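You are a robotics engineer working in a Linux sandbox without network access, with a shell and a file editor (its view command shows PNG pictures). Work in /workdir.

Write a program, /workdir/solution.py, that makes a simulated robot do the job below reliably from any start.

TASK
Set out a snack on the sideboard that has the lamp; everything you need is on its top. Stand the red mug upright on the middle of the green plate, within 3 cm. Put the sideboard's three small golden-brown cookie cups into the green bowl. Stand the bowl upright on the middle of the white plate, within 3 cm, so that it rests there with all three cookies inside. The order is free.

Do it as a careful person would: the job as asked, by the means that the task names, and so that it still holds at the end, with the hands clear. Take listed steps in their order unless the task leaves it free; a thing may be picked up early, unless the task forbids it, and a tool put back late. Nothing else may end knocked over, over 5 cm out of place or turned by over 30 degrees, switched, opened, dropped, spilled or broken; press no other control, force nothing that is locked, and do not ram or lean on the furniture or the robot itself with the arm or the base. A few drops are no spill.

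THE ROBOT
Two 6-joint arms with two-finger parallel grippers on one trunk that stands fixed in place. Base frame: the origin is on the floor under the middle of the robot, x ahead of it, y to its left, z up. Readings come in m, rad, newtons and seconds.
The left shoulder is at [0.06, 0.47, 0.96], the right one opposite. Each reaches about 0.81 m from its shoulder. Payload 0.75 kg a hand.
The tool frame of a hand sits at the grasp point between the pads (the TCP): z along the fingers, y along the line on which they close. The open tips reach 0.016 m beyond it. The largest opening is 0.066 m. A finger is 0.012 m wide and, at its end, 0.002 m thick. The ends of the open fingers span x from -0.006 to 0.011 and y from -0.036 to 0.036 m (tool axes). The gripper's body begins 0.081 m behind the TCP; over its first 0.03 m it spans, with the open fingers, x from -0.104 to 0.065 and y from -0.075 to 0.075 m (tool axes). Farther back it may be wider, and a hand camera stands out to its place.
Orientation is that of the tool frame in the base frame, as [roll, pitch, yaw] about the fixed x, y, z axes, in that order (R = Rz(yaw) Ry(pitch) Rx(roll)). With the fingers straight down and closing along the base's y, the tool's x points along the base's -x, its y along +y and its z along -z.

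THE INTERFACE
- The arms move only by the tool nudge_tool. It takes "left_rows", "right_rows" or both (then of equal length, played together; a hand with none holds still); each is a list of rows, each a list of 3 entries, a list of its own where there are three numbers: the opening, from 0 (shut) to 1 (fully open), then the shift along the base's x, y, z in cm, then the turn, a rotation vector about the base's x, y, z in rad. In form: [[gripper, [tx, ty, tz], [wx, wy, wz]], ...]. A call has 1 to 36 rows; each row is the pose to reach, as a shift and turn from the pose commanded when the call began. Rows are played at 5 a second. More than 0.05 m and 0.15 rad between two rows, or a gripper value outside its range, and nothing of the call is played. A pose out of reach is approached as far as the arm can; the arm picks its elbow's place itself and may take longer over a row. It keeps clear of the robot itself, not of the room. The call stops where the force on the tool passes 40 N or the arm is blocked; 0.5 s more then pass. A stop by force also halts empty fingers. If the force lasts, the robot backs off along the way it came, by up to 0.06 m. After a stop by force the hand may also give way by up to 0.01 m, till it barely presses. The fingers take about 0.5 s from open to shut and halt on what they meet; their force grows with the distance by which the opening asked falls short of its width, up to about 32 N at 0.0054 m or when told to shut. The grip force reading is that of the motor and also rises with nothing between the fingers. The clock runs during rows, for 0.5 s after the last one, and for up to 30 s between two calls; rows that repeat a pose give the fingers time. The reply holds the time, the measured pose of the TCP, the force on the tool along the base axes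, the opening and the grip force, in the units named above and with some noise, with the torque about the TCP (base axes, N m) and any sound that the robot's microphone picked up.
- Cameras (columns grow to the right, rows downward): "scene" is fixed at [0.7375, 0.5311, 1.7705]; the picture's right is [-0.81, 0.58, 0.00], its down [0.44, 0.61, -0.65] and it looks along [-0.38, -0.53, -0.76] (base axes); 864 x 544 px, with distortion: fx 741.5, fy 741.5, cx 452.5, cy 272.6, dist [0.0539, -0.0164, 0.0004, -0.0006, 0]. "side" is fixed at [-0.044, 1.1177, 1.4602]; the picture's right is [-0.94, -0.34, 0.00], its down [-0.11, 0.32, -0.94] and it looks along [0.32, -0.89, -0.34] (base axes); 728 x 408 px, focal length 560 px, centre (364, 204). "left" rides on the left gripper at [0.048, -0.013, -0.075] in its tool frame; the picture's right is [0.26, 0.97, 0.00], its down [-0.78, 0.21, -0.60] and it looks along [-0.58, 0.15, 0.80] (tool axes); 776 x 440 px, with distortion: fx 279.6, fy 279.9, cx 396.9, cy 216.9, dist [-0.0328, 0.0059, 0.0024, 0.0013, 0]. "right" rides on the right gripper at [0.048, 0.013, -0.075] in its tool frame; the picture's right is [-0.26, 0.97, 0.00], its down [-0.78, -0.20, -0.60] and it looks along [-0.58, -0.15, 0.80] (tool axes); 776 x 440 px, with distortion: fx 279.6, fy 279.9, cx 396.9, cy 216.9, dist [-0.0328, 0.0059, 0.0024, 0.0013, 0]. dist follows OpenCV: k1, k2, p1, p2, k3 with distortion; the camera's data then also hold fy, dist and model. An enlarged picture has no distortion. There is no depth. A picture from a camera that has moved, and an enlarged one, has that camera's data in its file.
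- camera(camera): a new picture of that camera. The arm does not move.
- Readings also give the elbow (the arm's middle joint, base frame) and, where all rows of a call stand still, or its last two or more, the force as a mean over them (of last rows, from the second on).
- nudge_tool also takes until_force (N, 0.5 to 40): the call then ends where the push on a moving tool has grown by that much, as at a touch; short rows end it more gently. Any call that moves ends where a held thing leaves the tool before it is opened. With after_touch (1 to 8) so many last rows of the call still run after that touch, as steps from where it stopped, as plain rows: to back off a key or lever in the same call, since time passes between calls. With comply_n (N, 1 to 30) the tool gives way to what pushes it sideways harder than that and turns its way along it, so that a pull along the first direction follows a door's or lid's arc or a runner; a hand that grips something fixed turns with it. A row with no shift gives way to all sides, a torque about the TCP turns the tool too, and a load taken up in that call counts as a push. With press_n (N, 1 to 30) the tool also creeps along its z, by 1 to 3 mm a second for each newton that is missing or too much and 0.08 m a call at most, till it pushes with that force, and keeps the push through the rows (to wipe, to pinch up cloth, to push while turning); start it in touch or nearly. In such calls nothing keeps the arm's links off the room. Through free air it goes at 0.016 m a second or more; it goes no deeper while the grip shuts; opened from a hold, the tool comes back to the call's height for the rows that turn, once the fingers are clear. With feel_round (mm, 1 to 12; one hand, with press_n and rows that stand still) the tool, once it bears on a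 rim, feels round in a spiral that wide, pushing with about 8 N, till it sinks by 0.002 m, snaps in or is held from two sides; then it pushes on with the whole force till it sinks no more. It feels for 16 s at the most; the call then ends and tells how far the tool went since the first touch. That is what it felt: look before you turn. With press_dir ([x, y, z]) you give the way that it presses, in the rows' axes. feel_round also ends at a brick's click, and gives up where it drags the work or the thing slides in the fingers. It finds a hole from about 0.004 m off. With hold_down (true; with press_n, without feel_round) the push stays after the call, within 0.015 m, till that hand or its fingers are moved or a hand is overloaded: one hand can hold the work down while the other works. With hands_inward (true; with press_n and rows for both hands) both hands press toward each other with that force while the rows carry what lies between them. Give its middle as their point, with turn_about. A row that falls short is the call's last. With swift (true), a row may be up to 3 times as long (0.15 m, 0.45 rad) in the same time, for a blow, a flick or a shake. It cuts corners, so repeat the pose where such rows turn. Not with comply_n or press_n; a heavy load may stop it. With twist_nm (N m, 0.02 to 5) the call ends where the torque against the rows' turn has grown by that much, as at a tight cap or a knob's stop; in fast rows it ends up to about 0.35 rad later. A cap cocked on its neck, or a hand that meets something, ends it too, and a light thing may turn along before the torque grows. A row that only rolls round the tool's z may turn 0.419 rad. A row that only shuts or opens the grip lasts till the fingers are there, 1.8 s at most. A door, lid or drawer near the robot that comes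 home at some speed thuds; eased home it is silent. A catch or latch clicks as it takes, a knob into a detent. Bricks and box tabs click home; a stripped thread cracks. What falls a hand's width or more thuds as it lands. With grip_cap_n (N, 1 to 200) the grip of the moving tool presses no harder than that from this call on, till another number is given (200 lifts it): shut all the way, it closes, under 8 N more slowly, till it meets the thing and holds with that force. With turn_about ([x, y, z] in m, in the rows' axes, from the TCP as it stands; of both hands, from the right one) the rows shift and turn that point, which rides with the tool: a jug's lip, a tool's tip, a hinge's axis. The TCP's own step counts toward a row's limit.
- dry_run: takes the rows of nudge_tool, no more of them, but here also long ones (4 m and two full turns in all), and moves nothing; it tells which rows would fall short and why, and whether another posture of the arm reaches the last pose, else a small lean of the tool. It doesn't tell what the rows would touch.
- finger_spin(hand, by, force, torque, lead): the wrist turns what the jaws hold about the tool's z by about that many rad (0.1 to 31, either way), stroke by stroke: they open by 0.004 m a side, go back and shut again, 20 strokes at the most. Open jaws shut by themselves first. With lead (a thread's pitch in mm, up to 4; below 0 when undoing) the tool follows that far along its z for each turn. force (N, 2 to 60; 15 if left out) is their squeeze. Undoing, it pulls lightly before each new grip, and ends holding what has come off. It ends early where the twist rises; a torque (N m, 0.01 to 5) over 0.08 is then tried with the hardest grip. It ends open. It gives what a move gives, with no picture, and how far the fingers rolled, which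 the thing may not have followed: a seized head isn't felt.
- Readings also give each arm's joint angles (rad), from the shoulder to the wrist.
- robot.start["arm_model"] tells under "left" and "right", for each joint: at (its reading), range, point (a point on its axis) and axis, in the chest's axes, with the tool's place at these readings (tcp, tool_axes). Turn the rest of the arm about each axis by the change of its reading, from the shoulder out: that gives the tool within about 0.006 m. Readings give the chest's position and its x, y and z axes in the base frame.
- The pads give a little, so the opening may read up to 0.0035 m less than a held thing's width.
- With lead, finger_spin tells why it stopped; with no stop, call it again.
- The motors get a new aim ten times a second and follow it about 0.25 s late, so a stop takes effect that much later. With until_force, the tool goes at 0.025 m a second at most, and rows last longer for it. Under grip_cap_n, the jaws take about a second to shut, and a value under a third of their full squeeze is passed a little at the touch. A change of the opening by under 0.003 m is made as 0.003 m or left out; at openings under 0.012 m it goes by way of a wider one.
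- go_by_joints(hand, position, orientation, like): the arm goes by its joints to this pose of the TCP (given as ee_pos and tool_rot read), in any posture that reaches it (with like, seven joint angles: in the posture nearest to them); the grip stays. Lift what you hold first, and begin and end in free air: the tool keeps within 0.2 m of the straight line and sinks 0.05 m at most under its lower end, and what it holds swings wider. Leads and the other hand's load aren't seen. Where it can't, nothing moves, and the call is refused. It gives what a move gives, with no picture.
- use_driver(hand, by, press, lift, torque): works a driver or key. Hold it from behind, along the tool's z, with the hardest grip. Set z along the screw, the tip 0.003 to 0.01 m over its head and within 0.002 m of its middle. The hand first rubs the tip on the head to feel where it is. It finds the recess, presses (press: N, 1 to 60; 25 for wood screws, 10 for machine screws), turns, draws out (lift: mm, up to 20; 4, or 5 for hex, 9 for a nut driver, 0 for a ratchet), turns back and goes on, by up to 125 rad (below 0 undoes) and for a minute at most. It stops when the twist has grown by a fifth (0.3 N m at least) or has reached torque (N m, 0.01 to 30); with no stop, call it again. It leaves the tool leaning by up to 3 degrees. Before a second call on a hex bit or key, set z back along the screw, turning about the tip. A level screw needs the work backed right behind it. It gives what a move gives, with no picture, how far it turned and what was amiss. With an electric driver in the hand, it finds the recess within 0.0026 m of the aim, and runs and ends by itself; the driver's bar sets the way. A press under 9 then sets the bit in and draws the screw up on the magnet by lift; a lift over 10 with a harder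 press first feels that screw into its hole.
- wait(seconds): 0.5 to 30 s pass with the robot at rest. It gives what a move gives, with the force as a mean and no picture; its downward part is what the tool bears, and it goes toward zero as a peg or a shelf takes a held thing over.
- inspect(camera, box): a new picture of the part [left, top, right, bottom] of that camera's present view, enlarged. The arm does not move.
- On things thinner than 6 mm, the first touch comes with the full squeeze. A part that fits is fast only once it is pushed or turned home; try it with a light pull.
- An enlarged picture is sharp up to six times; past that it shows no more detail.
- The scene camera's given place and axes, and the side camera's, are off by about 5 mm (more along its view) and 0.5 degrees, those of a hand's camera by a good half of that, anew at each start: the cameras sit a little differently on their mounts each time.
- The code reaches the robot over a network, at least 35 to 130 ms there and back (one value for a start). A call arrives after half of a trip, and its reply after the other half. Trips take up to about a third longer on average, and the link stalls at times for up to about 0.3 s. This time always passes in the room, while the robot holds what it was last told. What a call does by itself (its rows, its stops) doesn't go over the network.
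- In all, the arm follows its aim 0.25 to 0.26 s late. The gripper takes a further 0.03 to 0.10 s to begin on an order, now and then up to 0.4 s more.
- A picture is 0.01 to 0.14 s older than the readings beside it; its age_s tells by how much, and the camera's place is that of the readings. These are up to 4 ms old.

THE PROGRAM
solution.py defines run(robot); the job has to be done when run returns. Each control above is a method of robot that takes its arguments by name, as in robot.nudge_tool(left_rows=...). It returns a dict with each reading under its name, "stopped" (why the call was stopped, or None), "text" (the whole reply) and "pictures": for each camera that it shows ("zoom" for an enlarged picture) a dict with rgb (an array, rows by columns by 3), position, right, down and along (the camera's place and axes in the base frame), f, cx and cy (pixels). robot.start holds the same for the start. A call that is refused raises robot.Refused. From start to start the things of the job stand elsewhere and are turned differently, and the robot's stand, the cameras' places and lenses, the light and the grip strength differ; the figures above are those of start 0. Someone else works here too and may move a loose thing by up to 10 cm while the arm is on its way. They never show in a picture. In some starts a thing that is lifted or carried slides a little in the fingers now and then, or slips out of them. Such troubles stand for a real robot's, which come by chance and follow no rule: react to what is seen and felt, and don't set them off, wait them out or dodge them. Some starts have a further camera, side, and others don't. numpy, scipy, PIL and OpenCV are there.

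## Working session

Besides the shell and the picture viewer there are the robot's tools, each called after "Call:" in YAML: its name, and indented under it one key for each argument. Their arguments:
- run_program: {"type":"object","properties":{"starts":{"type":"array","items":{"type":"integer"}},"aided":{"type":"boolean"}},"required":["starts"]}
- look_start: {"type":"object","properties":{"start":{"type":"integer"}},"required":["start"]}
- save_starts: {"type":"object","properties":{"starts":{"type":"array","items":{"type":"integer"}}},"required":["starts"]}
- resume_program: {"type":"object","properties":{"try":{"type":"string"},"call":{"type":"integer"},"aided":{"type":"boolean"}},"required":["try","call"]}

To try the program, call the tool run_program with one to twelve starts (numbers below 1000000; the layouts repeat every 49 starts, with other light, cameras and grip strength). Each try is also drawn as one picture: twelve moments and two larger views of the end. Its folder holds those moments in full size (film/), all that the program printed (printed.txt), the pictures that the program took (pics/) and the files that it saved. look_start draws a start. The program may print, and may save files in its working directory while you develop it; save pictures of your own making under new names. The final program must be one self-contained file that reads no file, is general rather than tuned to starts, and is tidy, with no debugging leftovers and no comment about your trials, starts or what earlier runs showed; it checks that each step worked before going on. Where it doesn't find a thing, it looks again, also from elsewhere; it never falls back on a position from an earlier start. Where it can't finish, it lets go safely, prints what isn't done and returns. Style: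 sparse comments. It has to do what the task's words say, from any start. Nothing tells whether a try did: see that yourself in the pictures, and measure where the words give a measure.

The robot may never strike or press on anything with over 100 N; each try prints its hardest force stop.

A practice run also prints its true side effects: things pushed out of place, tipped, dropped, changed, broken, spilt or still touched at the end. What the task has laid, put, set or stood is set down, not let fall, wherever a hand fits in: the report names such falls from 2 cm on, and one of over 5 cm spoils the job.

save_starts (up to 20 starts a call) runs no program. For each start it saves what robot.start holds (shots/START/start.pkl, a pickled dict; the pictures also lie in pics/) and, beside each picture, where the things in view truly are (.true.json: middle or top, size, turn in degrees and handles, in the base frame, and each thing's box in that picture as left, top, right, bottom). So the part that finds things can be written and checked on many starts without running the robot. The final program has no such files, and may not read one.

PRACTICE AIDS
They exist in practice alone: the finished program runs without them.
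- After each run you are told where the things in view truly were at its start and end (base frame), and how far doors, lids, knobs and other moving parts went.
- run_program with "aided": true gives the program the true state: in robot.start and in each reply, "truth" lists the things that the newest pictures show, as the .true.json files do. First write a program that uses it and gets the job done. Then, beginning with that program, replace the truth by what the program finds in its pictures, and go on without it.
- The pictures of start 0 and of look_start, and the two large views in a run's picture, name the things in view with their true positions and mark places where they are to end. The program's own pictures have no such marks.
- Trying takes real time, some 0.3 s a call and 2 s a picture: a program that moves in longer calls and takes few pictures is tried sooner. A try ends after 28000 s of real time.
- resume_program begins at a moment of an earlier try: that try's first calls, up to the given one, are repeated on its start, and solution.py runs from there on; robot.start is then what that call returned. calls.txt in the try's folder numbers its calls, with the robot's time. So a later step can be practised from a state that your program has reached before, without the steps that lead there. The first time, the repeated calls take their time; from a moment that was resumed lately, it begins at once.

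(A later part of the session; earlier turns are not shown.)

View /workdir/dev/s0.png

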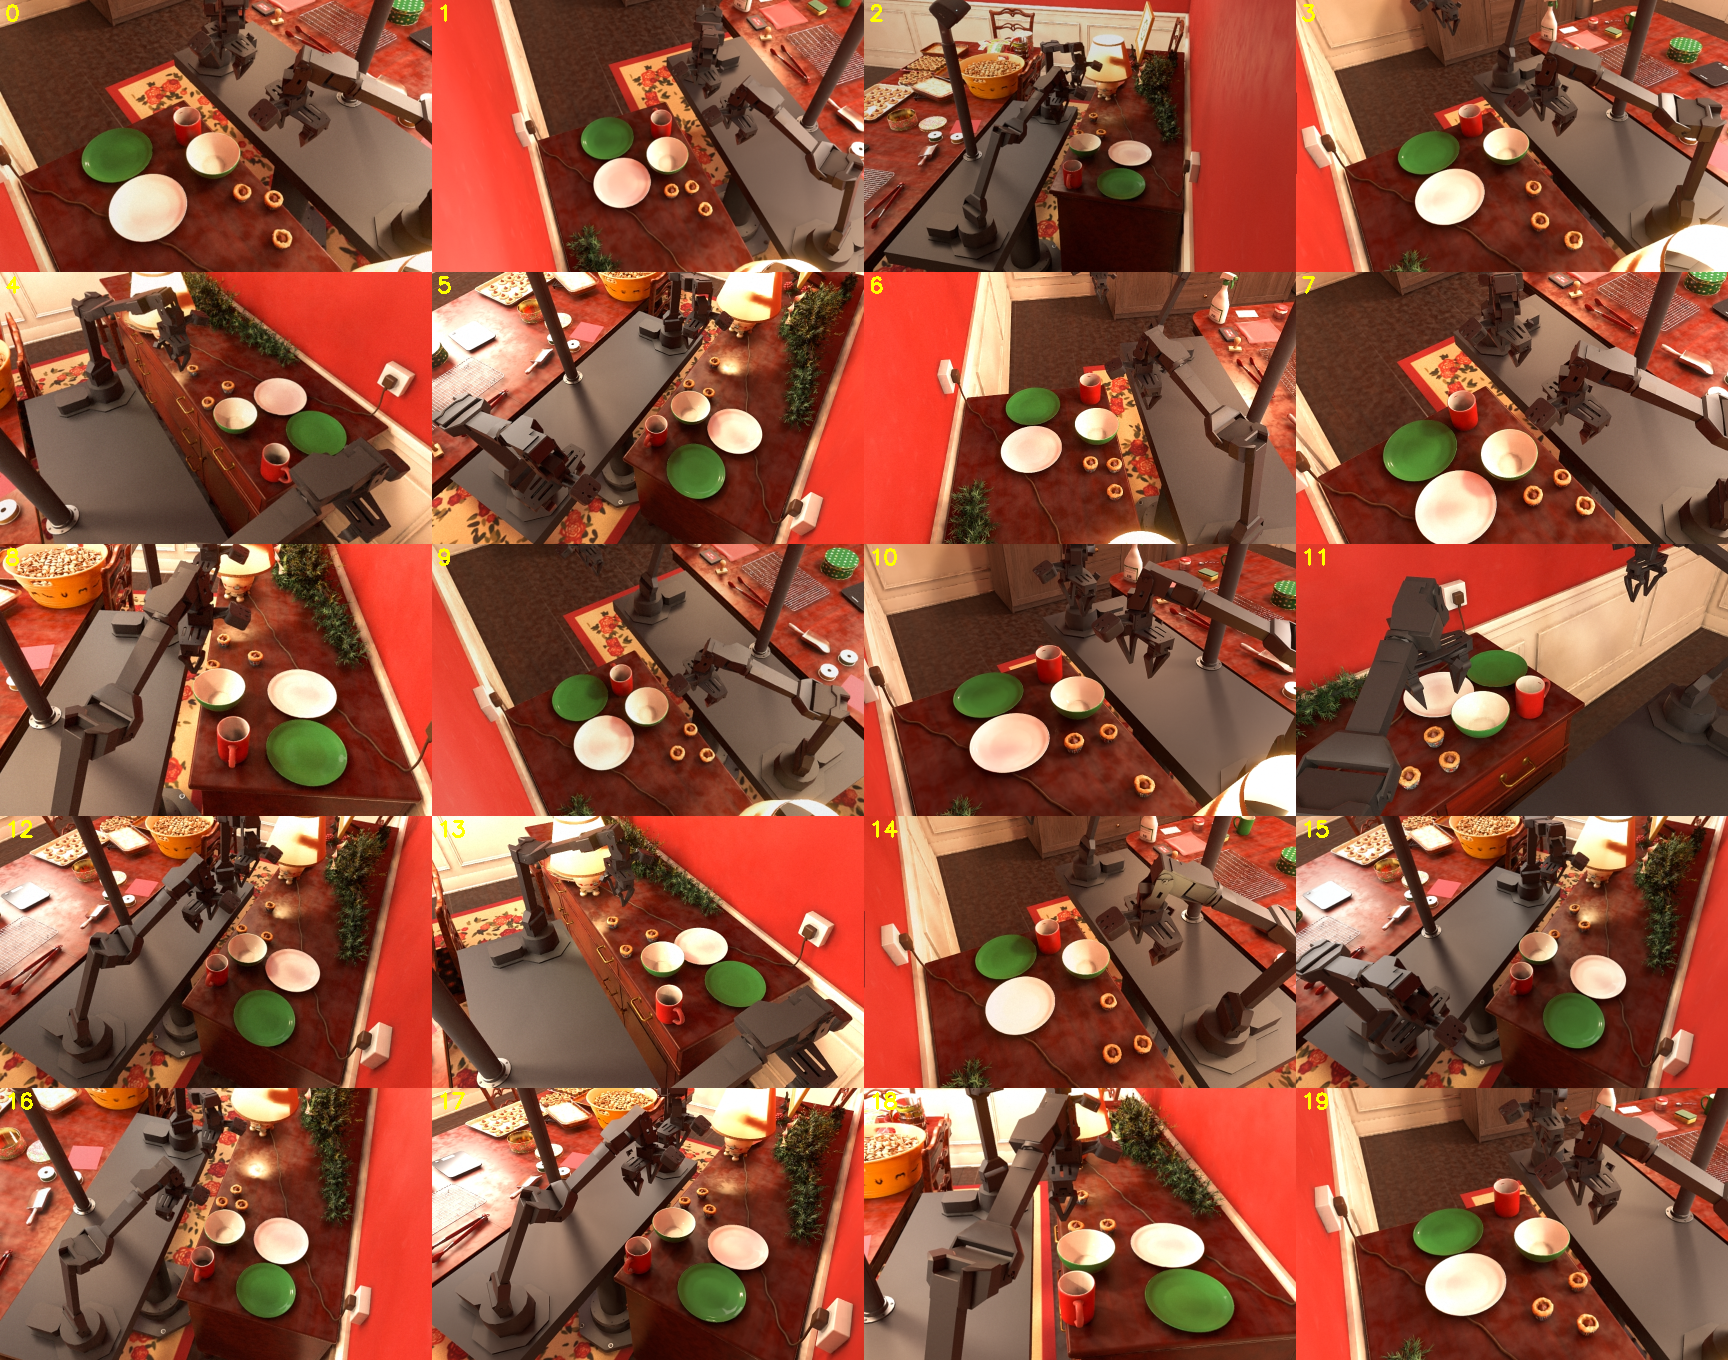

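View /workdir/dev/s1.png

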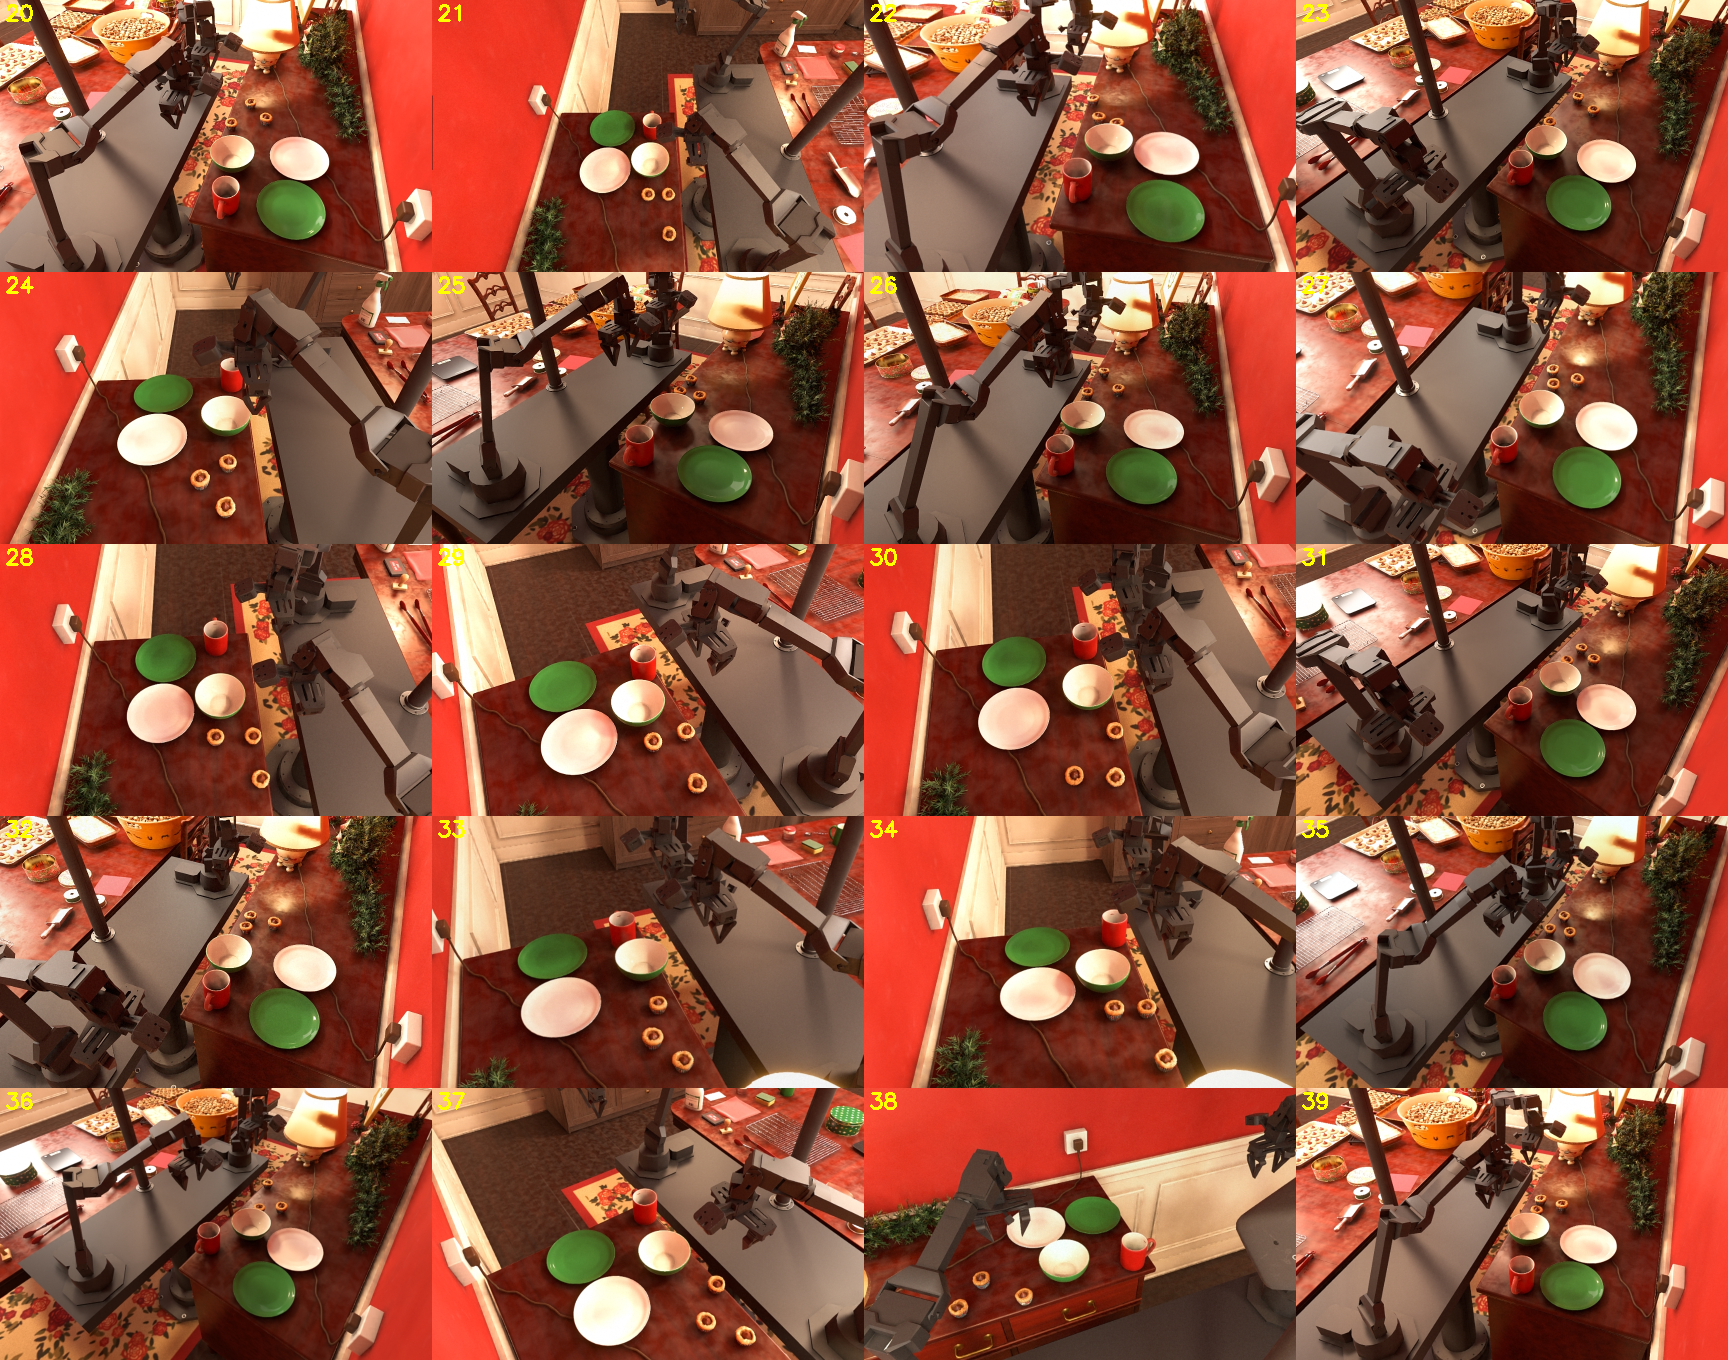

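```bash
cd /workdir; python3 - <<'E'
import json,pickle,collections
S=collections.defaultdict(set)
for i in range(40):
    s=pickle.load(open(f'/workdir/shots/{i}/start.pkl','rb'))
    for c in s['pictures']:
        for t in json.load(open(f'/workdir/shots/{i}/pics/000_{c}.true.json'))['things']:
            if 'size' in t: S[t['name']].add((tuple(t['size']),tuple(t['foot_top_z']),t['tilt']))
            else: S[t['name']].add(str(t)[:200]) if len(S[t['name']])<2 else 0
    if i<12: print(i,[(c,p['rgb'].shape,p['f'],p['cx'],p['cy'],p.get('dist')) for c,p in s['pictures'].items() if c!='right'],s['pictures']['side']['position'])
for k,v in S.items(): print(k,v)
E
cat > solution.py <<'E'
import numpy as np, pickle, time
from scipy.spatial.transform import Rotation as Rot
LOG=[]
def pose(r,h): return np.array(r[h+'_ee_pos']), Rot.from_euler('xyz',r[h+'_tool_rot'])
def run(robot):
    r=robot.start
    print(r['truth'])
    def rec(tag,r):
        LOG.append((tag,r)); print(tag, r['time_s'] if 'time_s' in r else None, list(r.get('pictures',{})), r['stopped']); return r
    def move(h,p,R,g=1.0,**kw):
        nonlocal r
        p0,R0=pose(r,h)
        d=np.array(p)-p0; w=(R*R0.inv()).as_rotvec()
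        n=int(max(2,np.ceil(np.linalg.norm(d)/0.03),np.ceil(np.linalg.norm(w)/0.1)))
        rows=[[g,list(d*100*(i+1)/n),list(w*(i+1)/n)] for i in range(n)]
        r=rec('move',robot.nudge_tool(**{h+'_rows':rows},**kw))
        p1,R1=pose(r,h)
        print('  err mm',np.round((p1-p)*1000,1),'deg',np.round(np.degrees((R1*R.inv()).as_rotvec()),1),r[h+'_contact_force'])
    def ori(h,p,tilt=0,roll=0):
        s=np.array([0.06,0.47 if h=='left' else -0.47])
        az=np.arctan2(p[1]-s[1],p[0]-s[0])
        return Rot.from_euler('z',az)*Rot.from_euler('y',-tilt)*Rot.from_euler('z',roll)*Rot.from_euler('y',np.pi)
    T=r['truth']
    T=T['things'] if isinstance(T,dict) else T
    ck=[t['centre'] for t in T if t['name']=='cookie cup']
    mug=[t['centre'] for t in T if t['name']=='mug'][0]
    bowl=[t['centre'] for t in T if t['name']=='cereal bowl'][0]
    move('right',[0.3,-0.40,1.15],ori('right',[0.3,-0.40]))
    print(r['text'])
    for t in T:
        if t['name'] in('mug','cereal bowl') or t['centre']==ck[0]:
            b=t['box']
    z=rec('zoom',robot.inspect(camera='scene',box=[330,200,600,420]))
    print(z['text'], {k:v for k,v in z['pictures']['zoom'].items() if k!='rgb'}, z['pictures']['zoom']['rgb'].shape)
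    c=max(ck,key=lambda c:c[1])
    for dz in (0.15,0.10,0.06,0.04):
        p=[c[0],c[1],c[2]+dz]
        move('left',p,ori('left',p)); move('left',p,ori('left',p))
        z=rec('cam',robot.camera(camera='left'))
    print(z['text']); print(z.keys())
    p=[c[0],c[1],1.08]; move('left',p,ori('left',p))
    p=[bowl[0],bowl[1],1.05]; move('left',p,ori('left',p,0.3));move('left',p,ori('left',p,0.3))
    z=rec('cam',robot.camera(camera='left'))
    p=[c[0],c[1],1.1]; move('left',p,ori('left',p))
    p=[mug[0],mug[1],1.15]; move('right',p,ori('right',p))
    p=[mug[0],mug[1],1.05]; move('right',p,ori('right',p))
    z=rec('cam',robot.camera(camera='right'))
    z=rec('cam',robot.camera(camera='scene'))
    pickle.dump(LOG,open('log.pkl','wb'))
E
```

```text
0 [('scene', (544, 864, 3), 741.5, 452.5, 272.6, array([ 0.0539, -0.0164,  0.0004, -0.0006,  0.    ])), ('left', (440, 776, 3), 279.6, 396.9, 216.9, array([-0.0328,  0.0059,  0.0024,  0.0013,  0.    ])), ('side', (408, 728, 3), 560.5, 364.0, 204.0, None)] [-0.044   1.1177  1.4602]
1 [('scene', (544, 864, 3), 741.5, 452.5, 272.6, array([ 0.0539, -0.0164,  0.0004, -0.0006,  0.    ])), ('left', (440, 776, 3), 279.6, 396.9, 216.9, array([-0.0328,  0.0059,  0.0024,  0.0013,  0.    ])), ('side', (408, 728, 3), 560.5, 364.0, 204.0, None)] [0.5716 0.8025 1.3752]
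2 [('scene', (544, 864, 3), 741.5, 452.5, 272.6, array([ 0.0539, -0.0164,  0.0004, -0.0006,  0.    ])), ('left', (440, 776, 3), 279.6, 396.9, 216.9, array([-0.0328,  0.0059,  0.0024,  0.0013,  0.    ])), ('side', (408, 728, 3), 483.4, 364.0, 204.0, None)] [ 0.5558 -0.759   1.442 ]
3 [('scene', (544, 864, 3), 617.2, 452.5, 272.6, array([ 0.0539, -0.0164,  0.0004, -0.0006,  0.    ])), ('left', (440, 776, 3), 279.6, 396.9, 216.9, array([-0.0328,  0.0059,  0.0024,  0.0013,  0.    ])), ('side', (408, 728, 3), 560.5, 364.0, 204.0, None)] [ 0.7117 -0.8725  1.2794]
4 [('scene', (544, 864, 3), 596.9, 452.5, 272.6, array([ 0.0539, -0.0164,  0.0004, -0.0006,  0.    ])), ('left', (440, 776, 3), 279.6, 396.9, 216.9, array([-0.0328,  0.0059,  0.0024,  0.0013,  0.    ])), ('side', (408, 728, 3), 525.8, 364.0, 204.0, None)] [0.6953 0.7721 1.3939]
5 [('scene', (544, 864, 3), 561.8, 452.5, 272.6, array([ 0.0539, -0.0164,  0.0004, -0.0006,  0.    ])), ('left', (440, 776, 3), 279.6, 396.9, 216.9, array([-0.0328,  0.0059,  0.0024,  0.0013,  0.    ])), ('side', (408, 728, 3), 560.5, 364.0, 204.0, None)] [-0.3654  0.4166  1.3958]
6 [('scene', (544, 864, 3), 741.5, 452.5, 272.6, array([ 0.0539, -0.0164,  0.0004, -0.0006,  0.    ])), ('left', (440, 776, 3), 279.6, 396.9, 216.9, array([-0.0328,  0.0059,  0.0024,  0.0013,  0.    ])), ('side', (408, 728, 3), 556.5, 364.0, 204.0, None)] [0.7474 0.707  1.3539]
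7 [('scene', (544, 864, 3), 741.5, 452.5, 272.6, array([ 0.0539, -0.0164,  0.0004, -0.0006,  0.    ])), ('left', (440, 776, 3), 279.6, 396.9, 216.9, array([-0.0328,  0.0059,  0.0024,  0.0013,  0.    ])), ('side', (408, 728, 3), 560.5, 364.0, 204.0, None)] [-0.2951  0.5469  1.388 ]
8 [('scene', (544, 864, 3), 695.4, 452.5, 272.6, array([ 0.0539, -0.0164,  0.0004, -0.0006,  0.    ])), ('left', (440, 776, 3), 279.6, 396.9, 216.9, array([-0.0328,  0.0059,  0.0024,  0.0013,  0.    ])), ('side', (408, 728, 3), 560.5, 364.0, 204.0, None)] [ 0.1645 -1.4496  1.735 ]
9 [('scene', (544, 864, 3), 741.5, 452.5, 272.6, array([ 0.0539, -0.0164,  0.0004, -0.0006,  0.    ])), ('left', (440, 776, 3), 279.6, 396.9, 216.9, array([-0.0328,  0.0059,  0.0024,  0.0013,  0.    ])), ('side', (408, 728, 3), 533.7, 364.0, 204.0, None)] [0.6099 0.742  1.361 ]
10 [('scene', (544, 864, 3), 741.5, 452.5, 272.6, array([ 0.0539, -0.0164,  0.0004, -0.0006,  0.    ])), ('left', (440, 776, 3), 279.6, 396.9, 216.9, array([-0.0328,  0.0059,  0.0024,  0.0013,  0.    ])), ('side', (408, 728, 3), 560.5, 364.0, 204.0, None)] [ 0.3184 -1.1089  1.4942]
11 [('scene', (544, 864, 3), 687.4, 452.5, 272.6, array([ 0.0539, -0.0164,  0.0004, -0.0006,  0.    ])), ('left', (440, 776, 3), 279.6, 396.9, 216.9, array([-0.0328,  0.0059,  0.0024,  0.0013,  0.    ])), ('side', (408, 728, 3), 503.1, 364.0, 204.0, None)] [0.5175 0.7566 1.2952]
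mug {((0.116, 0.078, 0.095), (0.9, 0.995), 0)}
side plate {((0.2, 0.197, 0.02), (0.899, 0.923), 1), ((0.2, 0.197, 0.02), (0.9, 0.92), 0)}
cookie cup {((0.048, 0.048, 0.04), (0.9, 0.94), 0), ((0.048, 0.048, 0.042), (0.9, 0.942), 0), ((0.048, 0.048, 0.039), (0.9, 0.939), 0)}
cereal bowl {((0.15, 0.148, 0.068), (0.9, 0.968), 0)}
lamp knob {"{'name': 'lamp knob', 'centre': [0.399, 0.514, 0.985], 'moves': 'turns', 'axis': [0.0, -1.0, 0.0], 'pivot': [0.399, 0.542, 0.985], 'now': 90.0, 'shut_open': [0.0, 90.0]}", "{'name': 'lamp knob', 'centre': [0.399, 0.514, 0.985], 'moves': 'turns', 'axis': [0.0, -1.0, 0.0], 'pivot': [0.399, 0.542, 0.985], 'now': 90.0, 'shut_open': [0.0, 90.0], 'box': [620, 247, 651, 264]}"}
table lamp cord {"{'name': 'table lamp cord', 'centre': [0.647, 0.128, 0.913], 'corners': [[0.845, -0.226, 0.966], [0.434, 0.586, 0.93], [0.434, 0.586, 0.93], [0.843, -0.228, 0.938]], 'top_z': 1.03, 'box': [15, 327, 44", "{'name': 'table lamp cord', 'centre': [0.647, 0.128, 0.913], 'corners': [[0.845, -0.226, 0.966], [0.434, 0.586, 0.93], [0.434, 0.586, 0.93], [0.843, -0.228, 0.938]], 'top_z': 1.03, 'box': [381, 246, 6"}
table lamp {((0.29, 0.29, 0.35), (0.9, 1.25), 0)}
right sideboard drawer {"{'name': 'right sideboard drawer', 'centre': [0.472, 0.016, 0.761], 'handles': [[0.254, 0.015, 0.785]], 'moves': 'slides', 'axis': [-1.0, 0.0, 0.0], 'now': 0.0, 'shut_open': [0.0, 0.34]}", "{'name': 'right sideboard drawer', 'centre': [0.472, 0.016, 0.761], 'handles': [[0.254, 0.015, 0.785]], 'moves': 'slides', 'axis': [-1.0, 0.0, 0.0], 'now': 0.0, 'shut_open': [0.0, 0.34], 'box': [412, "}
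```

Call:
run_program:
  starts: [0]
  aided: true

```text
start 0: the program crashed; ended at 3 s after 1 calls; force stops 0; side effects: none; picture: runs/003_start0/film.png
truly, at the start (base frame, m): mug middle [0.392, -0.149, 0.947], turned -90.0 degrees; side plate middle [0.6, -0.185, 0.91], turned -90.0 degrees; cookie cup middle [0.39, 0.133, 0.92], turned -96.0 degrees; cereal bowl middle [0.394, 0.005, 0.934], turned -174.0 degrees; cookie cup middle [0.337, 0.199, 0.921], turned 177.0 degrees; cookie cup middle [0.391, 0.293, 0.92], turned 118.0 degrees; side plate middle [0.61, 0.02, 0.911], turned -90.0 degrees; lamp knob middle [0.399, 0.514, 0.985], turned to 90.0 degrees (shut 0.0, open 90.0); table lamp cord middle [0.647, 0.128, 0.913]; table lamp middle [0.399, 0.602, 1.075], turned -90.0 degrees
truly, at the end (base frame, m): mug middle [0.392, -0.149, 0.947], turned -90.0 degrees; side plate middle [0.6, -0.185, 0.91], turned -90.0 degrees; cookie cup middle [0.39, 0.133, 0.92], turned -96.0 degrees; cereal bowl middle [0.394, 0.005, 0.934], turned -174.0 degrees; cookie cup middle [0.337, 0.199, 0.921], turned 177.0 degrees; cookie cup middle [0.391, 0.293, 0.92], turned 118.0 degrees; side plate middle [0.61, 0.02, 0.911], turned -90.0 degrees; lamp knob middle [0.399, 0.514, 0.985], turned to 90.0 degrees (shut 0.0, open 90.0); table lamp cord middle [0.647, 0.128, 0.913]; table lamp middle [0.399, 0.602, 1.075], turned -90.0 degrees
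truly, parts that move: lamp knob turns from 0 (shut) to 90 (open) degrees: 90 at the start, 90 to 90 on the way, 90 at the end
ate', 'centre': [0.6, -0.185, 0.91], 'size': [0.2, 0.197, 0.02], 'yaw': -90.0, 'tilt': 0, 'foot_top_z': [0.9, 0.92]}, {'name': 'cookie cup', 'centre': [0.39, 0.133, 0.92], 'size': [0.048, 0.048, 0.04], 'yaw': -96.0, 'tilt': 0, 'foot_top_z': [0.9, 0.94]}, {'name': 'cereal bowl', 'centre': [0.394, 0.005, 0.934], 'size': [0.15, 0.148, 0.068], 'yaw': -174.0, 'tilt': 0, 'foot_top_z': [0.9, 0.968]}, {'name': 'cookie cup', 'centre': [0.337, 0.199, 0.921], 'size': [0.048, 0.048, 0.042], 'yaw': 177.0, 'tilt': 0, 'foot_top_z': [0.9, 0.942]}, {'name': 'cookie cup', 'centre': [0.391, 0.293, 0.92], 'size': [0.048, 0.048, 0.039], 'yaw': 118.0, 'tilt': 0, 'foot_top_z': [0.9, 0.939]}, {'name': 'side plate', 'centre': [0.61, 0.02, 0.911], 'size': [0.2, 0.197, 0.02], 'yaw': -90.0, 'tilt': 1, 'foot_top_z': [0.899, 0.923]}, {'name': 'lamp knob', 'centre': [0.399, 0.514, 0.985], 'moves': 'turns', 'axis': [0.0, -1.0, 0.0], 'pivot': [0.399, 0.542, 0.985], 'now': 90.0, 'shut_open': [0.0, 90.0]}, {'name': 'table lamp cord', 'centre': [0.647, 0.128, 0.913], 'corners': [[0.845, -0.226, 0.966], [0.434, 0.586, 0.93], [0.434, 0.586, 0.93], [0.843, -0.228, 0.938]], 'top_z': 1.03}, {'name': 'table lamp', 'centre': [0.399, 0.602, 1.075], 'size': [0.29, 0.29, 0.35], 'yaw': -90.0, 'tilt': 0, 'foot_top_z': [0.9, 1.25]}]
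move 2.9 [] None
  err mm [4.2 0.7 2.5] deg [0.9 1.  0. ] [12.2, 3.7, 7.2]
time_s: 2.9
left_ee_pos: [0.3029, 0.1837, 1.1539]
left_tool_rot: [3.135, -0.01, 3.14]
left_contact_force: [0.0, -0.2, 0.4]
left_torque: [-0.04, -0.1, 0.05]
left_finger_gap: 0.0661
left_gripper_force: 0.2
left_joint angles: [0.866, 0.124, 0.0, 1.094, 0.005, 1.936, 0.864]
left_elbow: [0.1219, 0.3969, 1.2501]
right_ee_pos: [0.3042, -0.3993, 1.1525]
right_tool_rot: [3.122, -0.013, -2.857]
right_contact_force: [12.2, 3.7, 7.2]
right_torque: [0.08, -0.4, -0.05]
right_finger_gap: 0.0661
right_gripper_force: 0.0
right_joint angles: [0.267, -0.295, 0.0, 1.569, 0.021, 1.881, -0.012]
right_elbow: [0.0311, -0.478, 1.264]
right joints allow a turn about the tool's z of: [2.967, -2.967]
chest position: [-0.0, 0.0001, 0.96]
chest axes: [[1.0, 0.0, 0.0], [0.0, 1.0, 0.0], [0.0, 0.0, 1.0]]
Traceback (most recent call last):
  File "solution.py", line 32, in run
    b=t['box']
      ~^^^^^^^
KeyError: 'box'
```

```bash
cd /workdir; python3 - <<'E'
s=open('solution.py').read()
s=s.replace("""    for t in T:
        if t['name'] in('mug','cereal bowl') or t['centre']==ck[0]:
            b=t['box']
""","").replace("    print(r['truth'])\n","").replace("    print(r['text'])\n","").replace("print(z['text']); ","").replace("print(z['text'], ","print(")
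open('solution.py','w').write(s)
E
```

```text
(no output)
```

Call:
run_program:
  starts: [0]
  aided: true

```text
start 0: the program ran to its end; ended at 24 s after 23 calls; force stops 0; side effects: none; picture: runs/004_start0/film.png
truly, at the start (base frame, m): mug middle [0.392, -0.149, 0.947], turned -90.0 degrees; side plate middle [0.6, -0.185, 0.91], turned -90.0 degrees; cookie cup middle [0.39, 0.133, 0.92], turned -96.0 degrees; cereal bowl middle [0.394, 0.005, 0.934], turned -174.0 degrees; cookie cup middle [0.337, 0.199, 0.921], turned 177.0 degrees; cookie cup middle [0.391, 0.293, 0.92], turned 118.0 degrees; side plate middle [0.61, 0.02, 0.911], turned -90.0 degrees; lamp knob middle [0.399, 0.514, 0.985], turned to 90.0 degrees (shut 0.0, open 90.0); table lamp cord middle [0.647, 0.128, 0.913]; table lamp middle [0.399, 0.602, 1.075], turned -90.0 degrees
truly, at the end (base frame, m): mug middle [0.392, -0.149, 0.947], turned -90.0 degrees; side plate middle [0.6, -0.185, 0.91], turned -90.0 degrees; cookie cup middle [0.39, 0.133, 0.92], turned -96.0 degrees; cereal bowl middle [0.394, 0.005, 0.934], turned -174.0 degrees; cookie cup middle [0.337, 0.199, 0.921], turned 177.0 degrees; cookie cup middle [0.391, 0.293, 0.92], turned 118.0 degrees; side plate middle [0.61, 0.02, 0.911], turned -90.0 degrees; table lamp middle [0.399, 0.602, 1.075], turned -90.0 degrees; right sideboard drawer middle [0.522, -0.034, 0.761], slid to 0.0 (shut 0.0, open 0.34); table lamp cord middle [0.647, 0.128, 0.913]
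truly, parts that move: lamp knob turns from 0 (shut) to 90 (open) degrees: 90 at the start, 90 to 90 on the way, 90 at the end; wide sideboard drawer slides from 0 (shut) to 340 (open) mm: 0 at the start, 0 to 0 on the way, 0 at the end; right sideboard drawer slides from 0 (shut) to 340 (open) mm: 0 at the start, 0 to 0 on the way, 0 at the end
move 2.8 [] None
  err mm [3.  1.4 2.5] deg [0.8 0.9 0. ] [11.9, 3.7, 8.7]
zoom None ['zoom'] None
{'position': array([0.7375, 0.5311, 1.7705]), 'right': array([-0.812 ,  0.5837,  0.    ]), 'down': array([ 0.4418,  0.6145, -0.6536]), 'along': array([-0.3815, -0.5307, -0.7568]), 'f': 1837.0, 'cx': 401.0, 'cy': 179.7, 'age_s': 0.045} (544, 864, 3)
move 4.8 [] None
  err mm [-0.4 -0.2 -0.6] deg [-0.2  1.   0. ] [12.7, -7.0, 9.0]
move 5.8 [] None
  err mm [ 0.9  0.9 -3.1] deg [-0.1  0.7 -0.1] [12.1, -6.6, 6.9]
cam None ['left'] None
move 6.9 [] None
  err mm [0.1 0.3 0. ] deg [ 0.1 -0.4 -0.1] [16.3, -7.0, 4.9]
move 7.8 [] None
  err mm [-0.8  0.4 -0.9] deg [ 0.  -0.3 -0.1] [4.0, -1.9, -3.0]
cam None ['left'] None
move 8.9 [] None
  err mm [-0.4 -0.3 12.4] deg [-1.  -1.2  0.4] [3.1, -1.4, 6.7]
move 9.9 [] None
  err mm [ 0.3 -0.1 -1.3] deg [-0.3  0.1 -0.1] [2.5, -2.9, 7.6]
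cam None ['left'] None
move 11.0 [] None
  err mm [ 0.1  1.7 -0.1] deg [ 0.1  0.1 -0.1] [2.9, -0.8, 7.0]
move 12.0 [] None
  err mm [-0.7  0.3 -1.2] deg [ 0.2  0.1 -0.1] [-1.2, 1.8, 4.2]
cam None ['left'] None
dict_keys(['stopped', 'text', 'taken', 'truth', 'pictures'])
move 13.7 [] None
  err mm [  0.9  -1.6 -17. ] deg [1.4 2.  0.4] [-2.4, 2.4, -9.8]
move 16.3 [] None
  err mm [0.2 2.3 9.8] deg [-1.3 -0.6  0.4] [-17.5, 23.2, -12.4]
move 17.3 [] None
  err mm [-0.3 -0.6 -0.4] deg [ 0.1 -0.1  0. ] [-18.1, 25.1, -15.1]
cam None ['left'] None
move 20.0 [] None
  err mm [ 3.5 -6.1 -4.3] deg [ 0.   0.2 -0.5] [14.8, -8.9, 7.3]
move 22.4 [] None
  err mm [-3.6 -4.1  2.2] deg [ 0.3 -0.3 -0.3] [-14.5, -14.1, -14.5]
move 23.8 [] None
  err mm [  1.7   3.3 -14.1] deg [-1.2  1.2  0.1] [18.0, 16.0, 6.0]
cam None ['right'] None
cam None ['scene'] None
```

```bash
cd /workdir; ls -R runs/004_start0; cat runs/004_start0/calls.txt | cut -c1-200 | head -30; ls; cat runs/004_start0/pics/*left.json | head -5
```

```text
runs/004_start0:
calls.txt
film
film.png
log.pkl
pics
printed.txt
solution.py

runs/004_start0/film:
00_0s.png
01_6s.png
02_6s.png
03_11s.png
04_11s.png
05_16s.png
06_16s.png
07_22s.png
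08_22s.png
09_24s.png
10_24s.png
11_24s.png

runs/004_start0/pics:
000_left.json
000_left.png
000_right.json
000_right.png
000_scene.json
000_scene.png
000_side.json
000_side.png
002_zoom.json
002_zoom.png
006_left.json
006_left.png
009_left.json
009_left.png
012_left.json
012_left.png
016_left.json
016_left.png
021_left.json
021_left.png
026_right.json
026_right.png
027_scene.json
027_scene.png
1 2.8 s nudge_tool
2 2.9 s inspect
3 4.8 s nudge_tool
4 5.8 s nudge_tool
5 5.8 s camera
6 6.9 s nudge_tool
7 7.8 s nudge_tool
8 7.9 s camera
9 8.9 s nudge_tool
10 9.9 s nudge_tool
11 10.0 s camera
12 11.0 s nudge_tool
13 12.0 s nudge_tool
14 12.1 s camera
15 13.7 s nudge_tool
16 16.3 s nudge_tool
17 17.3 s nudge_tool
18 17.4 s camera
19 20.0 s nudge_tool
20 22.4 s nudge_tool
21 23.8 s nudge_tool
22 23.8 s camera
23 23.9 s camera
dev
pics
runs
shots
solution.py
start0
{"position": [0.2555, 0.1707, 1.2285], "right": [-0.2561, 0.9666, 0.0106], "down": [0.7804, 0.2003, 0.5923], "along": [0.5704, 0.16, -0.8057], "f": 279.6, "cx": 396.9, "cy": 216.9, "fy": 279.9, "dist": [-0.0328, 0.0059, 0.0024, 0.0013, 0], "model": "radial", "age_s": 0.043}{"position": [0.3439, 0.3056, 1.1416], "right": [0.2299, 0.9732, -0.0028], "down": [0.7881, -0.1845, 0.5872], "along": [0.5709, -0.1372, -0.8095], "f": 279.6, "cx": 396.9, "cy": 216.9, "fy": 279.9, "dist": [-0.0328, 0.0059, 0.0024, 0.0013, 0], "model": "radial", "age_s": 0.045}{"position": [0.3412, 0.3047, 1.093], "right": [0.2299, 0.9732, 0.0034], "down": [0.7772, -0.1856, 0.6011], "along": [0.5857, -0.1355, -0.7991], "f": 279.6, "cx": 396.9, "cy": 216.9, "fy": 279.9, "dist": [-0.0328, 0.0059, 0.0024, 0.0013, 0], "model": "radial", "age_s": 0.021}{"position": [0.3426, 0.3052, 1.0532], "right": [0.2314, 0.9729, -0.0046], "down": [0.7809, -0.1829, 0.5973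], "along": [0.5802, -0.1418, -0.802], "f": 279.6, "cx": 396.9, "cy": 216.9, "fy": 279.9, "dist": [-0.0328, 0.0059, 0.0024, 0.0013, 0], "model": "radial", "age_s": 0.018}{"position": [0.3416, 0.3048, 1.0333], "right": [0.231, 0.973, 0.0036], "down": [0.7815, -0.1877, 0.5948], "along": [0.5794, -0.1346, -0.8038], "f": 279.6, "cx": 396.9, "cy": 216.9, "fy": 279.9, "dist": [-0.0328, 0.0059, 0.0024, 0.0013, 0], "model": "radial", "age_s": 0.024}{"position": [0.3434, 0.0522, 1.1061], "right": [0.6411, 0.764, -0.0728], "down": [0.4956, -0.3397, 0.7994], "along": [0.586, -0.5485, -0.5965], "f": 279.6, "cx": 396.9, "cy": 216.9, "fy": 279.9, "dist": [-0.0328, 0.0059, 0.0024, 0.0013, 0], "model": "radial", "age_s": 0.034}
```

View /workdir/runs/004_start0/film.png

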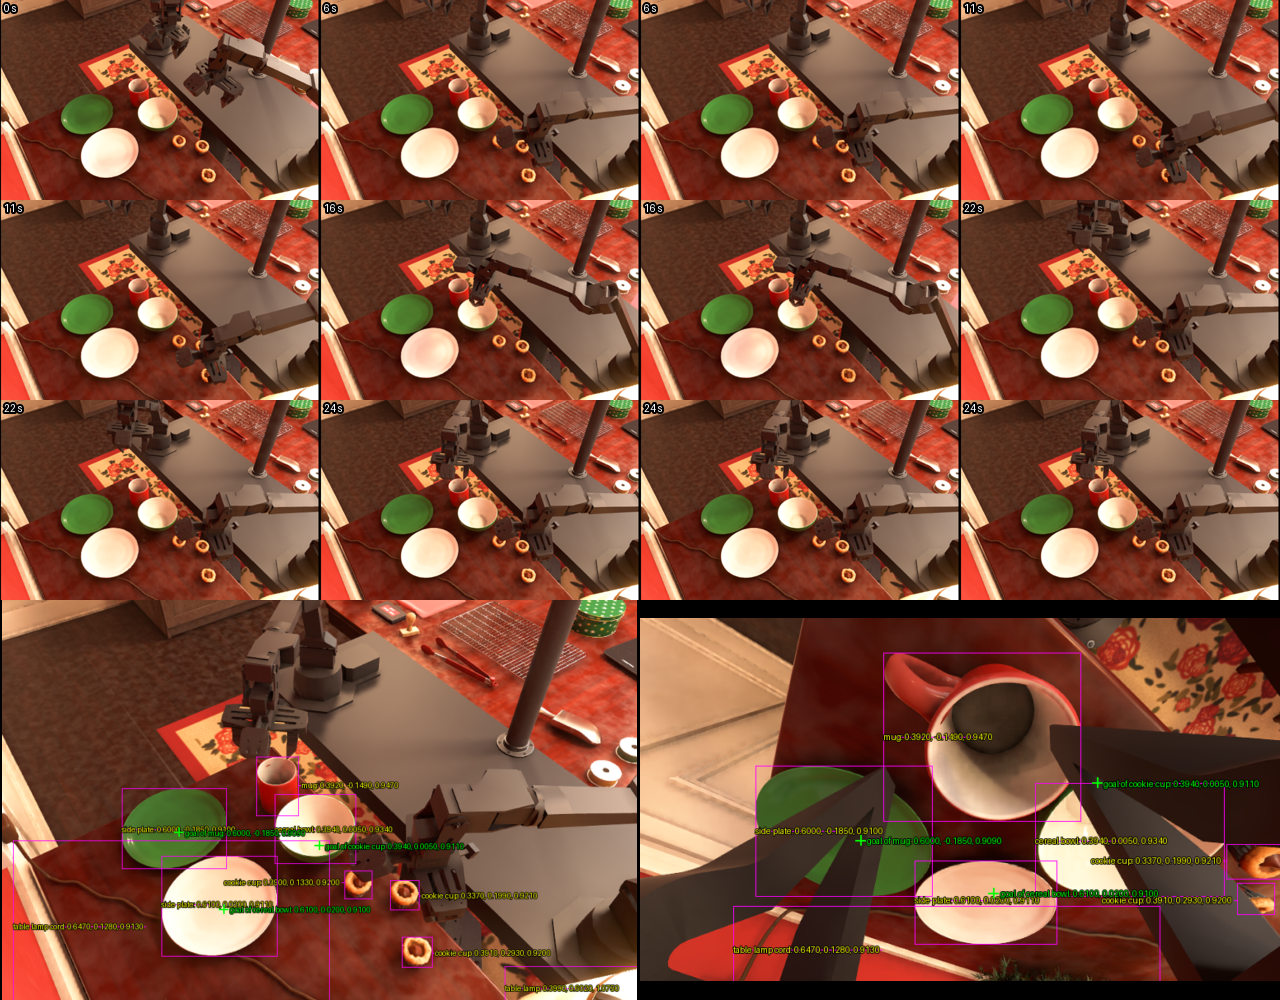

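```bash
cd /workdir; cat > dev/tile.py <<'E'
import sys,cv2,numpy as np
out=sys.argv[1]; cols=int(sys.argv[2]); sc=float(sys.argv[3])
ims=[]
for f in sys.argv[4:]:
    im=cv2.imread(f); im=cv2.resize(im,(int(776*sc),int(776*sc*im.shape[0]/im.shape[1])),interpolation=cv2.INTER_AREA)
    c=np.zeros((int(490*sc),int(776*sc),3),np.uint8); h=min(c.shape[0],im.shape[0]); c[:h]=im[:h]
    cv2.putText(c,f.split('/')[-1][:-4],(5,16),0,0.5,(0,255,255),1); ims.append(c)
while len(ims)%cols: ims.append(ims[0]*0)
cv2.imwrite(out,np.vstack([np.hstack(ims[i:i+cols]) for i in range(0,len(ims),cols)]))
E
P=runs/004_start0/pics; python3 dev/tile.py dev/t.png 2 1 $P/006_left.png $P/009_left.png $P/012_left.png $P/016_left.png $P/021_left.png $P/002_zoom.png
```

```text
(no output)
```

View /workdir/dev/t.png

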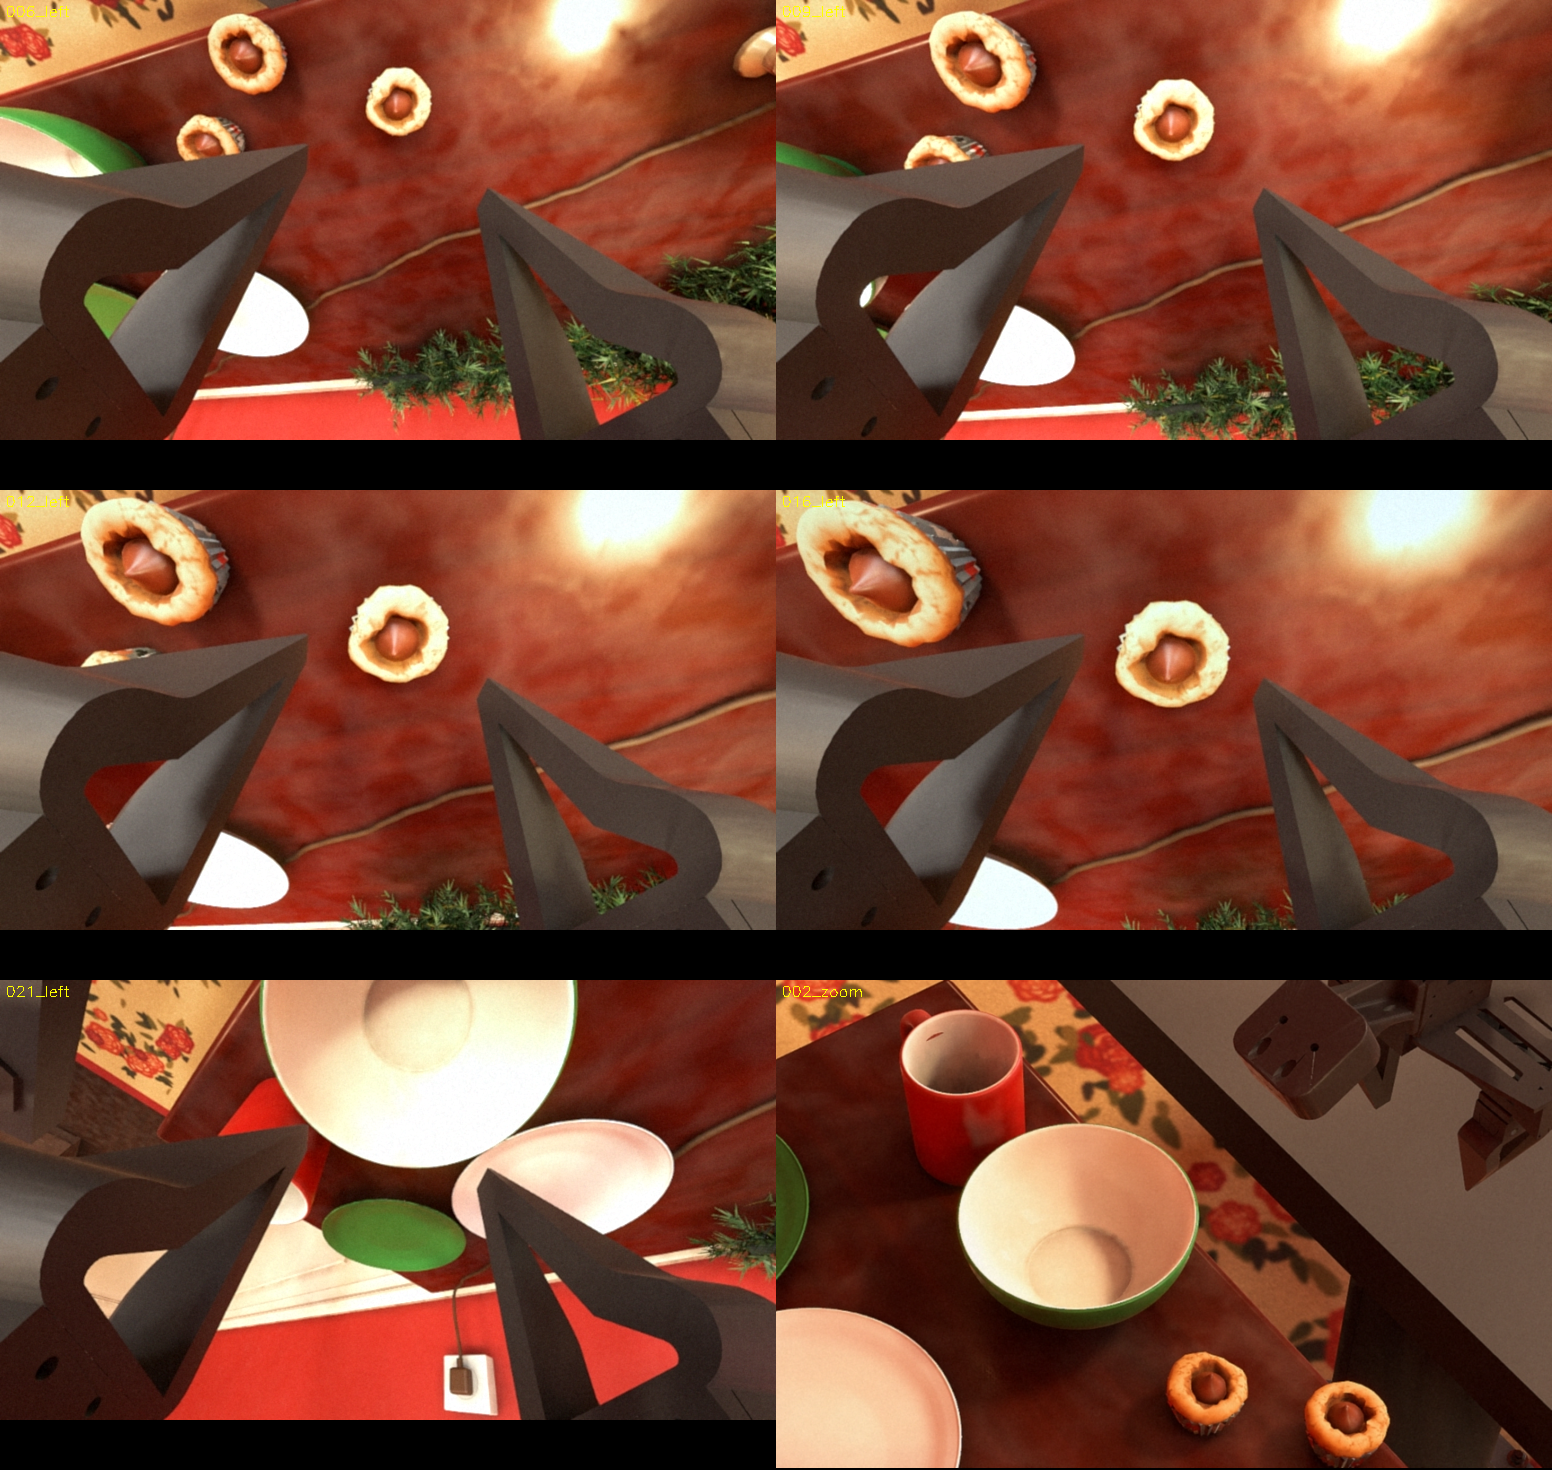

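```bash
cd /workdir; cat > dev/ov.py <<'E'
import numpy as np,cv2,json,pickle
def project(cam,P):
    R=np.array([cam['right'],cam['down'],cam['along']]); q=(np.asarray(P)-cam['position'])@R.T
    z=np.maximum(q[...,2],1e-3); x=q[...,0]/z; y=q[...,1]/z
    if cam.get('dist') is not None:
        k1,k2,p1,p2,k3=cam['dist']; r2=np.minimum(x*x+y*y,4); f=1+k1*r2+k2*r2*r2
        x,y=x*f+2*p1*x*y+p2*(r2+2*x*x), y*f+p1*(r2+2*y*y)+2*p2*x*y
    return np.stack([cam['f']*x+cam['cx'],cam.get('fy',cam['f'])*y+cam['cy']],-1)
RAD={'mug':(0.039,0.0),'side plate':(0.099,0),'cereal bowl':(0.0745,0),'cookie cup':(0.024,-0.008)}
def circles(T):
    out=[]
    for t in T:
        if t['name'] in RAD:
            r,dz=RAD[t['name']]; c=np.array([*t['centre'][:2],t['foot_top_z'][1]+dz])
            out.append((t['name'],c,r))
    return out
def draw(cam,T,col=(255,255,0),im=None):
    if im is None: im=cam['rgb'][:,:,::-1].copy()
    a=np.linspace(0,2*np.pi,60)
    for n,c,r in circles(T):
        uv=project(cam,c+r*np.stack([np.cos(a),np.sin(a),0*a],1))
        if np.abs(uv).max()<3000: cv2.polylines(im,[(uv*16).astype(np.int32)],True,col,1,cv2.LINE_AA,4)
    return im
E
python3 - <<'E'
import sys; sys.path.insert(0,'dev')
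from ov import *
L=pickle.load(open('runs/004_start0/log.pkl','rb'))
T=json.load(open('shots/0/pics/000_scene.true.json'))['things']
ims=[]
for tag,r in L:
    for c,p in r.get('pictures',{}).items():
        im=draw(p,T); ims.append(cv2.resize(im,(776,int(776*im.shape[0]/im.shape[1])))[:440])
print([k for k in L[-1][1]], L[-1][1]['taken'])
ims=[ims[i] for i in (0,1,3,4,5,6)]
cv2.imwrite('dev/t.png',np.vstack([np.hstack(ims[i:i+2]) for i in range(0,6,2)]))
E
```

```text
['stopped', 'text', 'taken', 'truth', 'pictures'] 
```

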